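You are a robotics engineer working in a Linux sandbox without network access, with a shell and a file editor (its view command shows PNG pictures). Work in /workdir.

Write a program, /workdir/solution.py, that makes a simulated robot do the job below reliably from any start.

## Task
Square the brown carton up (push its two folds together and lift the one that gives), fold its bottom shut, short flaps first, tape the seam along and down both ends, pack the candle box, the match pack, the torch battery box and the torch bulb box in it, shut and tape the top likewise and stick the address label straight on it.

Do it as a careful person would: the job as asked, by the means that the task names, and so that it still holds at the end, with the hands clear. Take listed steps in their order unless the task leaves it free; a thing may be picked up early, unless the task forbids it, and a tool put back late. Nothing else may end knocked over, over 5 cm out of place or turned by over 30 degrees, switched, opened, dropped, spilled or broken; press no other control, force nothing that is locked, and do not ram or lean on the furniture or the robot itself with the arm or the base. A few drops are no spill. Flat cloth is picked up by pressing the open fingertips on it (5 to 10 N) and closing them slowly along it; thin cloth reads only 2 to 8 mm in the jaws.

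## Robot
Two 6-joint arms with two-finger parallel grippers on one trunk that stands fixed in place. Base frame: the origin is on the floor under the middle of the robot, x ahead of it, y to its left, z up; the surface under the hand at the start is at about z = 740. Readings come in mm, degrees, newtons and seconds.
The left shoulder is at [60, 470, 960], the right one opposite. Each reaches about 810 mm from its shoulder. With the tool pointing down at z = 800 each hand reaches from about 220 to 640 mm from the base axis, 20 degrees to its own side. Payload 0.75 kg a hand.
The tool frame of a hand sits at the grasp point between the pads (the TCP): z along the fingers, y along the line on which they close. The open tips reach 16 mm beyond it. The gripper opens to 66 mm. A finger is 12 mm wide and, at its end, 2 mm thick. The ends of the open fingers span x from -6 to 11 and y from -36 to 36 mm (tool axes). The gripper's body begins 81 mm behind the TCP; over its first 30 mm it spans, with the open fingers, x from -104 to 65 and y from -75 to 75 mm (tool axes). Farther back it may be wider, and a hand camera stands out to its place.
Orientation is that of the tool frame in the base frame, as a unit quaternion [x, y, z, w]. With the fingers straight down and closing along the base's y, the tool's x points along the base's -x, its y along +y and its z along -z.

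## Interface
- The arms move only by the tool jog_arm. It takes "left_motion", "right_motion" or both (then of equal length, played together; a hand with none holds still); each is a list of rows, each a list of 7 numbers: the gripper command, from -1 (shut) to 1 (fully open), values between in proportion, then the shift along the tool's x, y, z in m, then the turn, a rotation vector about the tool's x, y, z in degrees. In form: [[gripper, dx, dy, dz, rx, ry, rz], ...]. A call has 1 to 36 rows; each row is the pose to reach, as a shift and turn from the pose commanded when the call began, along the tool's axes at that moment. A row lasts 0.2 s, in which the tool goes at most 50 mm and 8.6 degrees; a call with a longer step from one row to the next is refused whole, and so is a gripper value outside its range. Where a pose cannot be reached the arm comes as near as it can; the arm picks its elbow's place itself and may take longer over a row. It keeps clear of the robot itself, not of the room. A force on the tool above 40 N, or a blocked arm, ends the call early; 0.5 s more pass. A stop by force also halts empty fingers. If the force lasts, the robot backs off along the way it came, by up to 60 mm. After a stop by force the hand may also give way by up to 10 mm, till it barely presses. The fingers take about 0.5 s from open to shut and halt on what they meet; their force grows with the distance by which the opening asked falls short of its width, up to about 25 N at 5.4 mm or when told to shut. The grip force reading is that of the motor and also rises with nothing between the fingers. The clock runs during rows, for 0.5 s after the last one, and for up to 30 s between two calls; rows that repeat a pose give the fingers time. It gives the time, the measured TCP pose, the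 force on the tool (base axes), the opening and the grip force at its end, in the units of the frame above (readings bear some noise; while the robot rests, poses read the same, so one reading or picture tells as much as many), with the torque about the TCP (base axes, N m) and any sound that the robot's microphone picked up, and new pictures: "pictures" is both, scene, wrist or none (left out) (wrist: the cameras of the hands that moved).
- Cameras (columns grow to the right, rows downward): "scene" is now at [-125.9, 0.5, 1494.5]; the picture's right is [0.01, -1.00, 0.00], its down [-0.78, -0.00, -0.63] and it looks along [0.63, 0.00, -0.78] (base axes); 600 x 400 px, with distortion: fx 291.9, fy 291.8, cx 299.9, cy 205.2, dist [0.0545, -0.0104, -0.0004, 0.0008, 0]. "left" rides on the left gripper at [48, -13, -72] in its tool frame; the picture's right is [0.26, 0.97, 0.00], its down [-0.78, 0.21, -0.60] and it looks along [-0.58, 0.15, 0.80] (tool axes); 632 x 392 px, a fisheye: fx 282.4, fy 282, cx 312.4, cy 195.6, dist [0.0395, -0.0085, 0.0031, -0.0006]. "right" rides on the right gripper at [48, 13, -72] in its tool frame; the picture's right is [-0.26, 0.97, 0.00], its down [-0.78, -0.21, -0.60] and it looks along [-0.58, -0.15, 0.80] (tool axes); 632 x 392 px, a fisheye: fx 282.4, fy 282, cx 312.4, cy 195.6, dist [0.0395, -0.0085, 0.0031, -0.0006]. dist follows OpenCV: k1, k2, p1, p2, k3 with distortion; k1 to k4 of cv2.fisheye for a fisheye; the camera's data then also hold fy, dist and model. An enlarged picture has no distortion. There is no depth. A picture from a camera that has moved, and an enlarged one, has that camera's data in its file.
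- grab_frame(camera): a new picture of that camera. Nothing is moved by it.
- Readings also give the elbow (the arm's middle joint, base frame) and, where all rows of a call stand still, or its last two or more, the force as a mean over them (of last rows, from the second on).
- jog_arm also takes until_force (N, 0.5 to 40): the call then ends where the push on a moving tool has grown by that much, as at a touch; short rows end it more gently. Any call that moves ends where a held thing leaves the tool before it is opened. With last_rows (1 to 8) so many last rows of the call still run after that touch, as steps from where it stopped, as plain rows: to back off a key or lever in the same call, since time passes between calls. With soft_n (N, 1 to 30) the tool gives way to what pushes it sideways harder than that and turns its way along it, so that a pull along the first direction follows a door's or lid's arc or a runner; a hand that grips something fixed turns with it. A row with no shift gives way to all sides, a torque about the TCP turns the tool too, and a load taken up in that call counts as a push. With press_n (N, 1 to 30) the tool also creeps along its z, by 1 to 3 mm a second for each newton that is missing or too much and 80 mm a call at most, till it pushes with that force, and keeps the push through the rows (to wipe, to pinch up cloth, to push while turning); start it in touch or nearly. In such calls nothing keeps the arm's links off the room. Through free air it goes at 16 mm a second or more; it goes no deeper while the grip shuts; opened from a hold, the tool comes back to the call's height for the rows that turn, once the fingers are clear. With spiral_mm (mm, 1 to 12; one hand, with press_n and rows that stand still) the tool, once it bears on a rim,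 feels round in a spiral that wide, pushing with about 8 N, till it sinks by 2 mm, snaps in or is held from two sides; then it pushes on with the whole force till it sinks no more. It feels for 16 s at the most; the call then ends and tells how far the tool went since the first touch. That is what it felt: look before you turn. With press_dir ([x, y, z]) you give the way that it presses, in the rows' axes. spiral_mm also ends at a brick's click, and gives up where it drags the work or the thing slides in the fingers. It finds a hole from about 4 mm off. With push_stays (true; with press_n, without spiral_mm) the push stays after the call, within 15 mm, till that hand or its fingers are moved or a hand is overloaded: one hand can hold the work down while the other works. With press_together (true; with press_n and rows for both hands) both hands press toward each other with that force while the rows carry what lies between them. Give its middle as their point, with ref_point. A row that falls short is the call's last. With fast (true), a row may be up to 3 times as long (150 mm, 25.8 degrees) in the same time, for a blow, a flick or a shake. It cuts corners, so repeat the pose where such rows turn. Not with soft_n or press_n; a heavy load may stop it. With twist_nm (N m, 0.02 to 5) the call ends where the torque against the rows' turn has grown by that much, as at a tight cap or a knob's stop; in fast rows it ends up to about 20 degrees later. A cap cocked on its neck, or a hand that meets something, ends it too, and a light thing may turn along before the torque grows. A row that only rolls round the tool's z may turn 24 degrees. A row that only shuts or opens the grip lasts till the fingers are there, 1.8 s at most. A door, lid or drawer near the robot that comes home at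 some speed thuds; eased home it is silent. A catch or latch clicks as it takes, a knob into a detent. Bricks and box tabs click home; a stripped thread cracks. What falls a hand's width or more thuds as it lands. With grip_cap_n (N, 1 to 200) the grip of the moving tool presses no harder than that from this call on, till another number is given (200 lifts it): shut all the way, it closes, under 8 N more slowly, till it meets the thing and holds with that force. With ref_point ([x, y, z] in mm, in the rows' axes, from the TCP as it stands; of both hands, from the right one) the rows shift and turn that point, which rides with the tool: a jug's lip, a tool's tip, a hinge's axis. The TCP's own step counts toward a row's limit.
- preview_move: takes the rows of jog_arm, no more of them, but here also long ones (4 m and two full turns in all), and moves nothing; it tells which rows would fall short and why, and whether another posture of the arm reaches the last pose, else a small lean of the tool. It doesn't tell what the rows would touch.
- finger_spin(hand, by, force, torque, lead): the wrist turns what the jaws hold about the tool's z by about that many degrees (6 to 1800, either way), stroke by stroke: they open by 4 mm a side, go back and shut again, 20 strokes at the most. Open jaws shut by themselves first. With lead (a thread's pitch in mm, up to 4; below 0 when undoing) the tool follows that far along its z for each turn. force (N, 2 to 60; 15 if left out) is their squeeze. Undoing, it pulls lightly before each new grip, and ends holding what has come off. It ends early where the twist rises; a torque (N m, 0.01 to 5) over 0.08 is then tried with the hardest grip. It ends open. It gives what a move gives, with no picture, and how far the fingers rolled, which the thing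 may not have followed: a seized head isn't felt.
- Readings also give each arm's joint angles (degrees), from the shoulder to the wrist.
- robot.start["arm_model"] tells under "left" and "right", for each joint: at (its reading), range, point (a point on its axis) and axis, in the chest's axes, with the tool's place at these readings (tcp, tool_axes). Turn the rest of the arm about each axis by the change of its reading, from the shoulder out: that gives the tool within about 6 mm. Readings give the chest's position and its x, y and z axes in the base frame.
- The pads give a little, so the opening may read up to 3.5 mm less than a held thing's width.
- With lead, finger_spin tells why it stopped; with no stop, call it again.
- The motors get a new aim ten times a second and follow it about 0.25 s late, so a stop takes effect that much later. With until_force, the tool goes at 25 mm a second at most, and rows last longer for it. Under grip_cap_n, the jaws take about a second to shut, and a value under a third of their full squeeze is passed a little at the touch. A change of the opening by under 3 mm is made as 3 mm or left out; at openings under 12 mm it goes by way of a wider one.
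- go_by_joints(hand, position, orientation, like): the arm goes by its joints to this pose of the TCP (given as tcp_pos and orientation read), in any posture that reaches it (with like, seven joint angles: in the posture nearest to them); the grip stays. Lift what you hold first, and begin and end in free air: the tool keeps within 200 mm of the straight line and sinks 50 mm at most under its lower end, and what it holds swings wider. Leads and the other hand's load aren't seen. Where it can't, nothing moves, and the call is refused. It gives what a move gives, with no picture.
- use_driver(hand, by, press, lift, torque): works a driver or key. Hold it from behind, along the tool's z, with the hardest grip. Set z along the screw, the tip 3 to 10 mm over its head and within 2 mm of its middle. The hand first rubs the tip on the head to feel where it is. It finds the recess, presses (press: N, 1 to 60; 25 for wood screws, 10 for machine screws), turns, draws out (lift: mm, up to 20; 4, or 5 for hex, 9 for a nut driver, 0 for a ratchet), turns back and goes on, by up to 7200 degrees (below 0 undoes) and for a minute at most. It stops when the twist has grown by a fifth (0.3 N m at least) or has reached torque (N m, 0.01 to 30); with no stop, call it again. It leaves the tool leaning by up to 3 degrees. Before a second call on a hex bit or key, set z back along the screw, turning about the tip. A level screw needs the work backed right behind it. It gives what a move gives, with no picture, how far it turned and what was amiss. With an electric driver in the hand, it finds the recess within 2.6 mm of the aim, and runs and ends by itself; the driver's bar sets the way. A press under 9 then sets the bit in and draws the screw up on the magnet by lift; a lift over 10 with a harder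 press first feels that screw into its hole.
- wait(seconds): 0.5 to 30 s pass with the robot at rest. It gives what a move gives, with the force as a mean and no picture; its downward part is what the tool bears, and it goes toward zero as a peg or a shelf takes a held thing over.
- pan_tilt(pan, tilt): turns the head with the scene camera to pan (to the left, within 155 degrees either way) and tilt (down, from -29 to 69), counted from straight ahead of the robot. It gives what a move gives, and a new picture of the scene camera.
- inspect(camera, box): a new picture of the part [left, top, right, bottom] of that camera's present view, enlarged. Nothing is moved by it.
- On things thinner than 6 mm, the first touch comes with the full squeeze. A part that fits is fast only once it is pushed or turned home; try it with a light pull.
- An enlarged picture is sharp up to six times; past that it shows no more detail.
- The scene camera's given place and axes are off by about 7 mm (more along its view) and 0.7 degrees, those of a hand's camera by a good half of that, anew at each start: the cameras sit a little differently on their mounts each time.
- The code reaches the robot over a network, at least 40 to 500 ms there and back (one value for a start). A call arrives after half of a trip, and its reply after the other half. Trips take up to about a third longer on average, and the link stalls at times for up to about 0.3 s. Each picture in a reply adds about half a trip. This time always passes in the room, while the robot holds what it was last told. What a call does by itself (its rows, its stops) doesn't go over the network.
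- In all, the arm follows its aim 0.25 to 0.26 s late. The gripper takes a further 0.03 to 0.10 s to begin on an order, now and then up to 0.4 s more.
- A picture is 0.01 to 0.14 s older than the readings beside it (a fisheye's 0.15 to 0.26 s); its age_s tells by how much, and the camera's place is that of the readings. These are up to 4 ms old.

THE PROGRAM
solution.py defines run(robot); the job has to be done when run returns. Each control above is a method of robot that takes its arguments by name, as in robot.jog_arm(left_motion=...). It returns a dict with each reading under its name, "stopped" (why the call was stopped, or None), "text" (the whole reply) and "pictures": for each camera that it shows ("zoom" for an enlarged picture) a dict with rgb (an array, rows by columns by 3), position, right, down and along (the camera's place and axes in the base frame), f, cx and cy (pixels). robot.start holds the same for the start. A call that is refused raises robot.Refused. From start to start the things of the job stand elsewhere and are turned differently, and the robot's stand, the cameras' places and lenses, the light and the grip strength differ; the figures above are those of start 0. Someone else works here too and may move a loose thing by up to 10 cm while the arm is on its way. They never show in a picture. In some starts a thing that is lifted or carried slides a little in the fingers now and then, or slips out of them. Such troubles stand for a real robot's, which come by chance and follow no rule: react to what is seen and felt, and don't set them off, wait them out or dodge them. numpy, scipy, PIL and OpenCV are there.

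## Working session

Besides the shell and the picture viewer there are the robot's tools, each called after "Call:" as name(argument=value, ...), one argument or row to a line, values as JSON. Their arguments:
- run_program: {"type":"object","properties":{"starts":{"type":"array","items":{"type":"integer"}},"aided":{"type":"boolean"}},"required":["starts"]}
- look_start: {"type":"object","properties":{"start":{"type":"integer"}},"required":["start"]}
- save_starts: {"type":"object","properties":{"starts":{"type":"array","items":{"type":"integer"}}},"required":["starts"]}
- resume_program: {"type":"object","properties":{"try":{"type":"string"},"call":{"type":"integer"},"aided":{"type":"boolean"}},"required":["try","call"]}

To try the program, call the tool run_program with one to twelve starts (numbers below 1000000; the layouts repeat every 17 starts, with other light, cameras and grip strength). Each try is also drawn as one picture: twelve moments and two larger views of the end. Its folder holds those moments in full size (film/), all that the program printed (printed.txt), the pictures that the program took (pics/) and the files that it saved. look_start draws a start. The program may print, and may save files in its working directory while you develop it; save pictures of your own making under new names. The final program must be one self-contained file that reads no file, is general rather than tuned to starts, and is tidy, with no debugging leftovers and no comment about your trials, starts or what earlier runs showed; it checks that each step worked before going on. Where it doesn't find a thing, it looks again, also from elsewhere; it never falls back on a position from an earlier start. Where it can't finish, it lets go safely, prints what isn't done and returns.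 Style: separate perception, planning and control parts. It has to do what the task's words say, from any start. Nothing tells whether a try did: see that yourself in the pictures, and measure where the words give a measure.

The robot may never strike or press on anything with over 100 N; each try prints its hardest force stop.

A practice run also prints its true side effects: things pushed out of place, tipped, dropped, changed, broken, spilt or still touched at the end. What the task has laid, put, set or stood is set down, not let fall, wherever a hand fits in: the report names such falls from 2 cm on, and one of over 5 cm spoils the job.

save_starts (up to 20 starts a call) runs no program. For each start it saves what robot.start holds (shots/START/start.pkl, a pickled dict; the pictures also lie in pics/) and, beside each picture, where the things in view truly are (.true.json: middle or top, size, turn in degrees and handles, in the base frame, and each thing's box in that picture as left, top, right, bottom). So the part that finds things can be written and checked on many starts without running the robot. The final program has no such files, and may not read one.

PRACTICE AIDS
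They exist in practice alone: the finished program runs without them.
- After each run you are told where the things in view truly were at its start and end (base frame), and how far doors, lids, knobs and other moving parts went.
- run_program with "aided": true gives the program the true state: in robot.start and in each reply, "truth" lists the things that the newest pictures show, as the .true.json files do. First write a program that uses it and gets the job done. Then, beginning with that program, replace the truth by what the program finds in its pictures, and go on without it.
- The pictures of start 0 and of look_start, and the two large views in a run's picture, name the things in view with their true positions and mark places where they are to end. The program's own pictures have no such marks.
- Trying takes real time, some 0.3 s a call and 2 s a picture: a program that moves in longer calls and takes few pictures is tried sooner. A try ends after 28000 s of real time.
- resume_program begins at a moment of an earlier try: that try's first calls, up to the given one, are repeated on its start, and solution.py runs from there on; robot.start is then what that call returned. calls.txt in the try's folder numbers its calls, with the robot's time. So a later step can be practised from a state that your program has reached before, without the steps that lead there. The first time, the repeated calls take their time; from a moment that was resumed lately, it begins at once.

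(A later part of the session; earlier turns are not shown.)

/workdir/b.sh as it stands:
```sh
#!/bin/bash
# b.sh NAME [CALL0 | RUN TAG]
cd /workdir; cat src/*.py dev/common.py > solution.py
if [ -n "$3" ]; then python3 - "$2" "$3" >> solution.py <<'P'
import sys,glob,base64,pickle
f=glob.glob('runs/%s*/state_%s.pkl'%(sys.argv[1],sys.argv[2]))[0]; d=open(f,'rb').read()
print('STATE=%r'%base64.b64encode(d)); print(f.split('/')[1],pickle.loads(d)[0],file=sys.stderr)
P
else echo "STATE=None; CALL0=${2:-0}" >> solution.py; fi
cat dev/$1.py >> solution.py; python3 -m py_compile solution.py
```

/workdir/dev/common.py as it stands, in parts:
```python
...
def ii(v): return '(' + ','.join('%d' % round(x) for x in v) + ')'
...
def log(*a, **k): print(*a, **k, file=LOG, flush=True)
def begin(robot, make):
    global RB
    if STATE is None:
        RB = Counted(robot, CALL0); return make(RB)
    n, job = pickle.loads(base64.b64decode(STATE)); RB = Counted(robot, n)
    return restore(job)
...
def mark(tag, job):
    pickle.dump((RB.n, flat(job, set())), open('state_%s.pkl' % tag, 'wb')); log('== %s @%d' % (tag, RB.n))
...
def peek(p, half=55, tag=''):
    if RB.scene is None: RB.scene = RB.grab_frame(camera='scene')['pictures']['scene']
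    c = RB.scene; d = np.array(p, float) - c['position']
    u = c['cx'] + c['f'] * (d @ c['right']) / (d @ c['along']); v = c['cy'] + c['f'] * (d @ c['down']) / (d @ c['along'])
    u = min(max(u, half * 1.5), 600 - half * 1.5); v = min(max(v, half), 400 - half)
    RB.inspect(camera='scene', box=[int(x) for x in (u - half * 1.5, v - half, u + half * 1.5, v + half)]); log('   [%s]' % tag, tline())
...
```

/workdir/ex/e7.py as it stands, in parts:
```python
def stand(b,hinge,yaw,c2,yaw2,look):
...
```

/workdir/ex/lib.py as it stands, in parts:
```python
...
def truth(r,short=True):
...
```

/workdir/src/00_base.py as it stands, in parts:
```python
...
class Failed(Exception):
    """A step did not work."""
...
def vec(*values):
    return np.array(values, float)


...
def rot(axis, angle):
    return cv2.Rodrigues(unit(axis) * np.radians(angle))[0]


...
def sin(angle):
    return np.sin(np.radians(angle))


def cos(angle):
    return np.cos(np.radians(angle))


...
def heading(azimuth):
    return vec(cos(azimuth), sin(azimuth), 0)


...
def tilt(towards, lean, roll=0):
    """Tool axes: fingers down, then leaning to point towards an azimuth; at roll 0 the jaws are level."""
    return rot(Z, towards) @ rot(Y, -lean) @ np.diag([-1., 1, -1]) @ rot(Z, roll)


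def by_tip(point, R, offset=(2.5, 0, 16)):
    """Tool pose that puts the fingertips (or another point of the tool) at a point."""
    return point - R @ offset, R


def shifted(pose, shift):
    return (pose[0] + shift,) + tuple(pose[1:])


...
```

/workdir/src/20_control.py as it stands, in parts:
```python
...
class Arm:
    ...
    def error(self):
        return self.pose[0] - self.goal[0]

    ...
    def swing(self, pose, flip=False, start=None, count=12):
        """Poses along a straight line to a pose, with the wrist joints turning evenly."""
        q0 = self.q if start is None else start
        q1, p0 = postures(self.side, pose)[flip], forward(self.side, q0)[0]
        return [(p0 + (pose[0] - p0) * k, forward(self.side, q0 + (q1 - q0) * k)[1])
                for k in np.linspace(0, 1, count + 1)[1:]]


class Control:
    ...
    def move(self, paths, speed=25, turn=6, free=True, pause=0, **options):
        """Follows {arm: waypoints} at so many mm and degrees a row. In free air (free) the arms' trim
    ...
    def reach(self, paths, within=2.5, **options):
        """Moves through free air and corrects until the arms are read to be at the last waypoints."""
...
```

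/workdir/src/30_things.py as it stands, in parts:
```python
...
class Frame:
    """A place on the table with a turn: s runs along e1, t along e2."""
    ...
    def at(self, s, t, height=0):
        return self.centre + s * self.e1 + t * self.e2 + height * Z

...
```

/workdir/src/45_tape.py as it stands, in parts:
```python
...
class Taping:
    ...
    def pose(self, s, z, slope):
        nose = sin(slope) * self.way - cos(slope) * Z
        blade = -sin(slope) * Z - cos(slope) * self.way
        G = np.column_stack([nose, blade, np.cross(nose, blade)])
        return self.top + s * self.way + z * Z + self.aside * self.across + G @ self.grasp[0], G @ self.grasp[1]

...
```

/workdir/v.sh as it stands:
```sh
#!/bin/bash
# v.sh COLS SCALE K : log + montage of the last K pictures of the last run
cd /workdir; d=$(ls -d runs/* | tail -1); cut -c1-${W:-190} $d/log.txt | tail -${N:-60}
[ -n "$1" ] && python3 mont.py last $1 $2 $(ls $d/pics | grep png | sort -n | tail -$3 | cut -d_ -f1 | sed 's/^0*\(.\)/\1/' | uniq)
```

View /workdir/m.png

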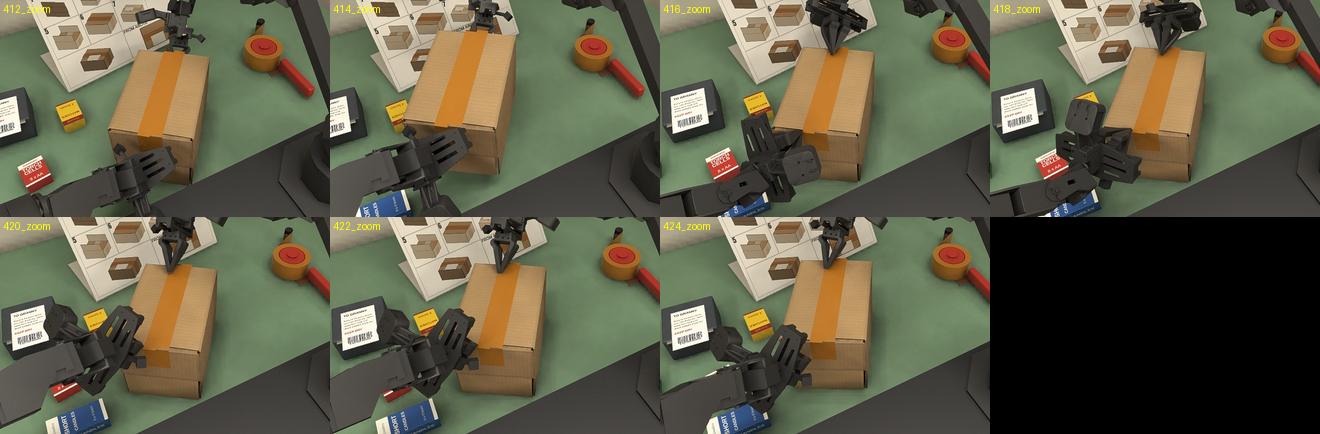

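```bash
cd /workdir
cat >> dev/common.py <<'E'
def tframe():
    RB.grab_frame(camera='scene'); t = RB.truth['brown carton']; i = RB.truth.get('inside')
    return Frame(vec(*t['centre']) + 82 * heading(t['yaw'] + 90), t['yaw'])
def tnow():
    RB.grab_frame(camera='scene'); t = RB.truth['brown carton']; i = RB.truth.get('inside', {}); return '%s y%d t%d in %s' % (ii(t['centre']), t['yaw'], t['tilt'], ii(i.get('top', [0])))
E
cat > dev/a3.py <<'E'
@guarded
def run(robot):
    c,=begin(robot,Control); L,R=c.left,c.right
    for kind,F in (('edge',14),('cone',14),('edge',8)):
        K=tframe(); log(kind,F,K.centre,K.yaw)
        def P(a,h,gap=-3,f=0):
            e=-1 if a is L else 1
            if kind=='edge': Rr=rot(K.e1,-f)@tilt(K.yaw+(0 if a is L else 180),90-47*cos(f)-(15 if a is L else -30)*sin(f),90)
            else: Rr=tilt(K.yaw+(-15 if a is L else 180),43,(128 if a is L else 72)+e*f/sin(43))
            return (*by_tip(K.at(e*(123+gap),0,h),Rr),-1)
        go=lambda *w,**k: c.move({a:[P(a,*x) for x in w] for a in (L,R)},free=False,**k)
        for a in (L,R): c.move({a:[p+(-1,) for p in a.swing(P(a,260,50))]},turn=8)
        c.reach({a:[P(a,170,45),P(a,115,22)] for a in (L,R)},speed=15); go((115,0),speed=5)
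        for a,e in ((L,-1),(R,1)): a.push=(-e*F*K.e1,(2.5,0,16))
        go((115,),pause=2); go((175,),speed=8); log(' lifted',tnow()); z0=RB.truth['brown carton']['centre'][2]
        for f in (8,16,30,45,60):
            go((175,-3,f),turn=4,speed=8); log('  ',f,tnow(),ii(L.error()),ii(R.error()))
            if np.linalg.norm(L.pose[0]-R.pose[0])<np.linalg.norm(L.goal[0]-R.goal[0])-22: break
        else:
            peek(K.at(0,0,130),80); go((175,-3,30),(175,-3,0),turn=4,speed=8); log('   back',tnow()); go((117,),speed=6); f=0
        L.push=R.push=None
        c.move({a:[shifted(a.pose,e*K.e1*35),shifted(a.pose,e*K.e1*50+Z*90)] for a,e in ((L,-1),(R,1))},speed=10)
E
./b.sh a3 065 laid
```

```text
065_start7 341
```

Call:
resume_program(
  try="065_start7",
  call=341,
  aided=true,
)

```text
start 7: the program ran to its end; ended at 714 s after 31 calls; force stops 6, the hardest at 48 N; side effects: gp carton back bottom is still touched; picture: runs/067_start7/film.png
truly, at the start (base frame, mm): brown carton middle [330.0, -265.0, 742.0], turned -90.0 degrees; candle box middle [289.0, 45.0, 758.0], turned -2.0 degrees; brown carton inside top [285.0, -265.0, 823.0], turned -90.0 degrees; match pack middle [525.0, -58.0, 755.0], turned 92.0 degrees; torch battery box middle [397.0, 58.0, 755.0], turned -83.0 degrees; torch bulb box middle [463.0, 220.0, 757.0], turned -5.0 degrees; address label middle [541.0, 89.0, 815.0], turned -95.0 degrees; brown carton left wall middle [330.0, -230.0, 748.0], turned to 2.0 degrees (shut 90.0, open 0.0); brown carton left top flap middle [417.0, -231.0, 748.0], turned to 0.0 degrees (shut 90.0, open 0.0); brown carton left bottom flap middle [243.0, -230.0, 748.0], turned to 0.0 degrees (shut 90.0, open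 0.0); brown carton front top flap middle [421.0, -266.0, 742.0], turned to 0.0 degrees (shut 90.0, open 0.0); brown carton front bottom flap middle [238.0, -265.0, 742.0], turned to 0.0 degrees (shut 90.0, open 0.0); label feeder middle [566.0, 87.0, 777.0], turned -95.0 degrees; brown carton back wall middle [328.0, -425.0, 751.0], turned to 178.0 degrees (shut 90.0, open 0.0); brown carton back top flap middle [420.0, -426.0, 751.0], turned to 0.0 degrees (shut 90.0, open 0.0); brown carton back bottom flap middle [237.0, -425.0, 751.0], turned to 0.0 degrees (shut 90.0, open 0.0)
truly, at the end (base frame, mm): brown carton middle [434.0, -404.0, 965.0], turned -37.0 degrees; candle box middle [287.0, 50.0, 758.0], turned -1.0 degrees; brown carton inside top [481.0, -336.0, 1007.0], turned -37.0 degrees; match pack middle [525.0, -58.0, 755.0], turned 92.0 degrees; torch battery box middle [397.0, 58.0, 755.0], turned -83.0 degrees; torch bulb box middle [463.0, 220.0, 757.0], turned -5.0 degrees; address label middle [541.0, 89.0, 815.0], turned -95.0 degrees; brown carton back bottom flap middle [501.0, -299.0, 1011.0], turned to 90.2 degrees (shut 90.0, open 0.0); brown carton front bottom flap middle [456.0, -368.0, 1014.0], turned to 90.1 degrees (shut 90.0, open 0.0); brown carton right bottom flap middle [538.0, -381.0, 1015.0], turned to 89.9 degrees (shut 90.0, open 0.0); brown carton back wall middle [528.0, -270.0, 960.0], turned to 87.8 degrees (shut 90.0, open 0.0); brown carton left bottom flap middle [419.0, -287.0, 1003.0], turned to 89.9 degrees (shut 90.0, open 0.0); brown carton left wall middle [388.0, -267.0, 953.0], turned to 92.2 degrees (shut 90.0, open 0.0); brown carton right wall middle [574.0, -408.0, 972.0], turned to 92.2 degrees (shut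 90.0, open 0.0); brown carton left top flap middle [393.0, -273.0, 866.0], turned to 0.7 degrees (shut 90.0, open 0.0); brown carton back top flap middle [532.0, -278.0, 869.0], turned to 1.3 degrees (shut 90.0, open 0.0)
truly, parts that move: brown carton left wall turns from 90 (shut) to 0 (open) degrees: 2 at the start, 2 to 92.2 on the way, 92.2 at the end; brown carton left top flap turns from 90 (shut) to 0 (open) degrees: 0 at the start, 0 to 0.7 on the way, 0.7 at the end; brown carton left bottom flap turns from 90 (shut) to 0 (open) degrees: 0 at the start, 0 to 90 on the way, 89.9 at the end; brown carton front top flap turns from 90 (shut) to 0 (open) degrees: 0 at the start, -1.3 to 0.6 on the way, -1.3 at the end; brown carton front bottom flap turns from 90 (shut) to 0 (open) degrees: 0 at the start, 0 to 90.2 on the way, 90.1 at the end; brown carton back wall turns from 90 (shut) to 0 (open) degrees: 178 at the start, 87.8 to 178 on the way, 87.8 at the end; brown carton back top flap turns from 90 (shut) to 0 (open) degrees: 0 at the start, -0.1 to 1.3 on the way, 1.3 at the end; brown carton back bottom flap turns from 90 (shut) to 0 (open) degrees: 0 at the start, 0 to 90.3 on the way, 90.2 at the end
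```

```bash
cd /workdir; N=40 W=150 ./v.sh
```

```text
edge 14 [ 357.6 -246.3  740. ] -39.0
 lifted (300,-305,906) y-41 t85 in (341,-239,956)
  !#353 stopped in row 2 (left hand): the force on the tool passed its limit at 40 N (the readings are from after the  []
   8 (304,-308,875) y-39 t85 in (352,-246,926) (0,0,0) (0,0,0)
  !#355 stopped in row 4 (left hand): the force on the tool passed its limit at 40 N (the readings are from after the  []
   16 (306,-310,883) y-38 t86 in (351,-246,933) (0,0,0) (0,0,0)
  !#357 stopped in row 4 (left hand): the force on the tool passed its limit at 40 N (the readings are from after the  []
   30 (307,-312,889) y-36 t89 in (350,-244,935) (0,0,0) (0,0,0)
  !#359 stopped in row 4 (left hand): the force on the tool passed its limit at 40 N (the readings are from after the  []
   45 (308,-310,897) y-36 t90 in (350,-240,941) (0,0,0) (0,0,0)
  !#361 stopped in row 4 (left hand): the force on the tool passed its limit at 40 N (the readings are from after the  []
   60 (323,-322,871) y-32 t90 in (367,-253,916) (0,0,0) (0,0,0)
   [] bbf=90; btf=1; bw=87; carton (323,-322,871) y-32 t90; fbf=90; lbf=90; ltf=0; lw=92; rbf=90; rw=92
  !#365 None ['right hand out of reach, approached as far as the arm can: row 7 (row 7: joint 5 at its end (1 is at the shoulder); short by 8.0 mm and
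   back (355,-335,871) y-39 t90 in (406,-271,916)
  !#367 stopped in row 20 (right hand): the force on the tool passed its limit at 48 N (the readings are from after th []
cone 14 [ 460.5 -309.4  740. ] -38.0
  !#371 None ['right hand out of reach, approached as far as the arm can: row 2 (row 2: joint 5 at its end (1 is at the shoulder); short by 9.0 mm and
  !#372 None ['right hand out of reach, approached as far as the arm can: row 2 (row 2: joint 5 at its end (1 is at the shoulder); short by 15.0 mm an
Traceback (most recent call last):
  File "solution.py", line 549, in run
    try: f(robot)
         ~^^^^^^^
  File "solution.py", line 582, in run
    c.reach({a:[P(a,170,45),P(a,115,22)] for a in (L,R)},speed=15); go((115,0),speed=5)
    ~~~~~~~^^^^^^^^^^^^^^^^^^^^^^^^^^^^^^^^^^^^^^^^^^^^^^^^^^^^^^^
  File "solution.py", line 284, in reach
    raise Failed(f'an arm stayed {miss:.0f} mm off its place ({cut})')
<run_path>.Failed: an arm stayed 202 mm off its place (out of reach)
```

```bash
cd /workdir
cat > dev/a3.py <<'E'
@guarded
def run(robot):
    c,=begin(robot,Control); L,R=c.left,c.right
    K=tframe()
    def P(a,t,h,gap=-3):
        e=-1 if a is L else 1
        return (*by_tip(K.at(e*(119+gap),t,h+(8 if a is L else -5)),tilt(K.yaw+(0 if a is L else 180),45,0),(-6,0,16)),-1)
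    def go(*w,**k):
        cut=c.move({a:[P(a,*x) for x in w] for a in (L,R)},free=False,**k)
        if cut: raise Failed(cut)
    for a in (L,R): c.move({a:[p+(-1,) for p in a.swing(P(a,-58,260,50))]},turn=8)
    c.reach({a:[P(a,-58,170,45),P(a,-58,108,20)] for a in (L,R)},speed=15); go((-58,108,0),speed=5)
    for a,e in ((L,-1),(R,1)): a.push=(-e*7*K.e1,(-6,0,16))
    go((-58,108),pause=2); log(tnow())
    for t,h in ((-35,125),(0,145),(40,165),(80,180),(90,185),(70,160),(60,142)):
        go((t,h),speed=6,pause=2); peek(K.at(0,20,100),80); log(t,h,ii(L.error()),ii(R.error()))
    L.push=R.push=None
    go((60,142,25),(60,260,60),speed=8); peek(K.at(0,20,100),80); mark('lying',[c])
E
./b.sh a3 065 laid
```

```text
065_start7 341
```

Call:
resume_program(
  try="065_start7",
  call=341,
  aided=true,
)

```text
start 7: the program ran to its end; ended at 711 s after 27 calls; force stops 0; side effects: none; picture: runs/068_start7/film.png
truly, at the start (base frame, mm): brown carton middle [330.0, -265.0, 742.0], turned -90.0 degrees; candle box middle [289.0, 45.0, 758.0], turned -2.0 degrees; brown carton inside top [285.0, -265.0, 823.0], turned -90.0 degrees; match pack middle [525.0, -58.0, 755.0], turned 92.0 degrees; torch battery box middle [397.0, 58.0, 755.0], turned -83.0 degrees; torch bulb box middle [463.0, 220.0, 757.0], turned -5.0 degrees; address label middle [541.0, 89.0, 815.0], turned -95.0 degrees; brown carton left wall middle [330.0, -230.0, 748.0], turned to 2.0 degrees (shut 90.0, open 0.0); brown carton left top flap middle [417.0, -231.0, 748.0], turned to 0.0 degrees (shut 90.0, open 0.0); brown carton left bottom flap middle [243.0, -230.0, 748.0], turned to 0.0 degrees (shut 90.0, open 0.0); brown carton front top flap middle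 [421.0, -266.0, 742.0], turned to 0.0 degrees (shut 90.0, open 0.0); brown carton front bottom flap middle [238.0, -265.0, 742.0], turned to 0.0 degrees (shut 90.0, open 0.0); label feeder middle [566.0, 87.0, 777.0], turned -95.0 degrees; brown carton back wall middle [328.0, -425.0, 751.0], turned to 178.0 degrees (shut 90.0, open 0.0); brown carton back top flap middle [420.0, -426.0, 751.0], turned to 0.0 degrees (shut 90.0, open 0.0); brown carton back bottom flap middle [237.0, -425.0, 751.0], turned to 0.0 degrees (shut 90.0, open 0.0)
truly, at the end (base frame, mm): brown carton middle [303.0, -323.0, 871.0], turned -39.0 degrees; candle box middle [287.0, 50.0, 758.0], turned -1.0 degrees; brown carton inside top [355.0, -260.0, 916.0], turned -39.0 degrees; match pack middle [525.0, -58.0, 755.0], turned 92.0 degrees; torch battery box middle [397.0, 58.0, 755.0], turned -83.0 degrees; torch bulb box middle [463.0, 220.0, 757.0], turned -5.0 degrees; address label middle [541.0, 89.0, 815.0], turned -95.0 degrees; brown carton right wall middle [443.0, -332.0, 871.0], turned to 92.2 degrees (shut 90.0, open 0.0); brown carton right bottom flap middle [410.0, -307.0, 918.0], turned to 89.9 degrees (shut 90.0, open 0.0); brown carton left wall middle [261.0, -184.0, 871.0], turned to 92.2 degrees (shut 90.0, open 0.0); brown carton left bottom flap middle [294.0, -209.0, 918.0], turned to 89.9 degrees (shut 90.0, open 0.0); brown carton back bottom flap middle [376.0, -224.0, 922.0], turned to 90.2 degrees (shut 90.0, open 0.0); brown carton right top flap middle [442.0, -332.0, 784.0], turned to 1.3 degrees (shut 90.0, open 0.0); brown carton back wall middle [401.0, -193.0, 871.0], turned to 87.8 degrees (shut 90.0, open 0.0); brown carton front bottom flap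 middle [329.0, -292.0, 922.0], turned to 90.2 degrees (shut 90.0, open 0.0); brown carton left top flap middle [261.0, -184.0, 784.0], turned to -0.7 degrees (shut 90.0, open 0.0)
truly, parts that move: brown carton left wall turns from 90 (shut) to 0 (open) degrees: 2 at the start, 2 to 92.2 on the way, 92.2 at the end; brown carton left top flap turns from 90 (shut) to 0 (open) degrees: 0 at the start, -1.1 to 0.7 on the way, -0.7 at the end; brown carton left bottom flap turns from 90 (shut) to 0 (open) degrees: 0 at the start, 0 to 90 on the way, 89.9 at the end; brown carton front top flap turns from 90 (shut) to 0 (open) degrees: 0 at the start, 0 to 0.6 on the way, 0.6 at the end; brown carton front bottom flap turns from 90 (shut) to 0 (open) degrees: 0 at the start, 0 to 90.2 on the way, 90.2 at the end; brown carton back wall turns from 90 (shut) to 0 (open) degrees: 178 at the start, 87.8 to 178 on the way, 87.8 at the end; brown carton back top flap turns from 90 (shut) to 0 (open) degrees: 0 at the start, -0.1 to 0 on the way, -0.1 at the end; brown carton back bottom flap turns from 90 (shut) to 0 (open) degrees: 0 at the start, 0 to 90.3 on the way, 90.2 at the end
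```

```bash
cd /workdir; N=40 W=110 ./v.sh 4 0.55 8
```

```text
(305,-309,871) y-41 t90 in (358,-247,916)
   [] bbf=90; carton (304,-308,871) y-41 t90; fbf=90; ftf=0; lbf=90; ltf=0; lw=92; rbf=90; rw=92
-35 125 (1,4,-7) (-1,2,4)
   [] bbf=90; bw=87; carton (305,-309,871) y-41 t90; fbf=90; lbf=90; ltf=0; lw=92; rbf=90; rw=92
0 145 (-1,0,-7) (-1,1,4)
   [] bbf=90; bw=87; carton (305,-311,871) y-40 t90; fbf=90; lbf=90; ltf=0; lw=92; rbf=90; rw=92
40 165 (0,1,-5) (0,2,4)
   [] bbf=90; bw=87; carton (309,-303,871) y-40 t90; fbf=90; lbf=90; ltf=0; lw=92; rbf=90; rw=92
80 180 (1,-1,-3) (-2,3,5)
   [] bbf=90; bw=87; carton (313,-294,872) y-41 t90; fbf=90; lbf=90; ltf=0; lw=92; rbf=90; rw=92
90 185 (7,0,-2) (-5,9,7)
   [] bbf=90; bw=87; carton (304,-311,871) y-39 t90; fbf=90; lbf=90; ltf=0; lw=92; rbf=90; rw=92
70 160 (9,-2,23) (-2,11,30)
   [] bbf=90; bw=87; carton (304,-324,871) y-38 t91; fbf=90; lbf=90; ltf=-1; lw=92; rbf=90; rtf=2; rw=92
60 142 (11,-6,38) (3,10,45)
  !#368 None ['right hand out of reach, approached as far as the arm can: row 14 (row 14: joint 5 at its end (
Traceback (most recent call last):
  File "solution.py", line 549, in run
    try: f(robot)
         ~^^^^^^^
  File "solution.py", line 587, in run
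    go((60,142,25),(60,260,60),speed=8); peek(K.at(0,20,100),80); mark('lying',[c])
    ~~^^^^^^^^^^^^^^^^^^^^^^^^^^^^^^^^^
  File "solution.py", line 579, in go
    if cut: raise Failed(cut)
            ^^^^^^^^^^^^^^^^^
<run_path>.Failed: out of reach

runs/068_start7 (1320, 437) 8
```

View /workdir/m.png

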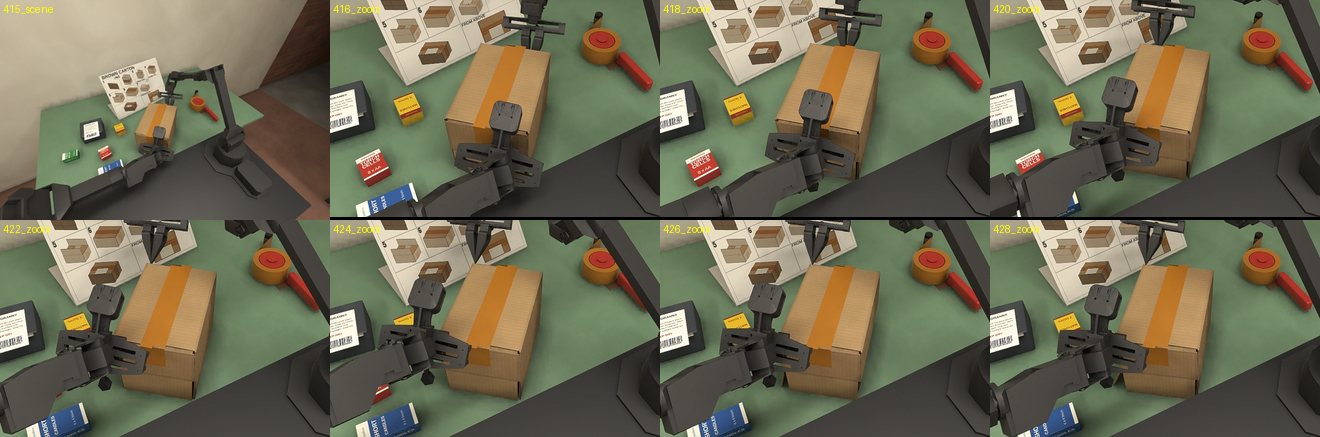

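```bash
cd /workdir; ls; ls src dev ex; wc -l src/* dev/* ex/*
```

```text
__pycache__
b.sh
dev
ex
k.py
kin.py
lay.py
m.png
m0.png
m1.png
mk.sh
mont.py
pics
plot.py
runs
shots
solution.py
src
start0
t1.py
t2.py
t3.py
t4.py
t5.py
t6.py
v.sh
dev:
a1.py
a2.py
a3.py
common.py

ex:
e1.py
e10.py
e11.py
e12.py
e13.py
e14.py
e15.py
e16.py
e17.py
e18.py
e19.py
e2.py
e20.py
e21.py
e22.py
e23.py
e24.py
e25.py
e26.py
e3.py
e4.py
e5.py
e6.py
e7.py
e8.py
e9.py
lib.py
overbend.py

src:
00_base.py
10_arm.py
20_control.py
30_things.py
45_tape.py
50_gun.py
55_flip.py
   73 src/00_base.py
   62 src/10_arm.py
  183 src/20_control.py
   23 src/30_things.py
   85 src/45_tape.py
   19 src/50_gun.py
   39 src/55_flip.py
   19 dev/a1.py
   24 dev/a2.py
   18 dev/a3.py
   84 dev/common.py
   16 ex/e1.py
   20 ex/e10.py
   12 ex/e11.py
   11 ex/e12.py
   17 ex/e13.py
   13 ex/e14.py
   19 ex/e15.py
   15 ex/e16.py
   30 ex/e17.py
   22 ex/e18.py
   20 ex/e19.py
   17 ex/e2.py
   25 ex/e20.py
   20 ex/e21.py
   24 ex/e22.py
   20 ex/e23.py
   30 ex/e24.py
   42 ex/e25.py
   16 ex/e26.py
   15 ex/e3.py
   23 ex/e4.py
   33 ex/e5.py
   28 ex/e6.py
   23 ex/e7.py
   18 ex/e8.py
   12 ex/e9.py
  203 ex/lib.py
   33 ex/overbend.py
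 1406 total
```

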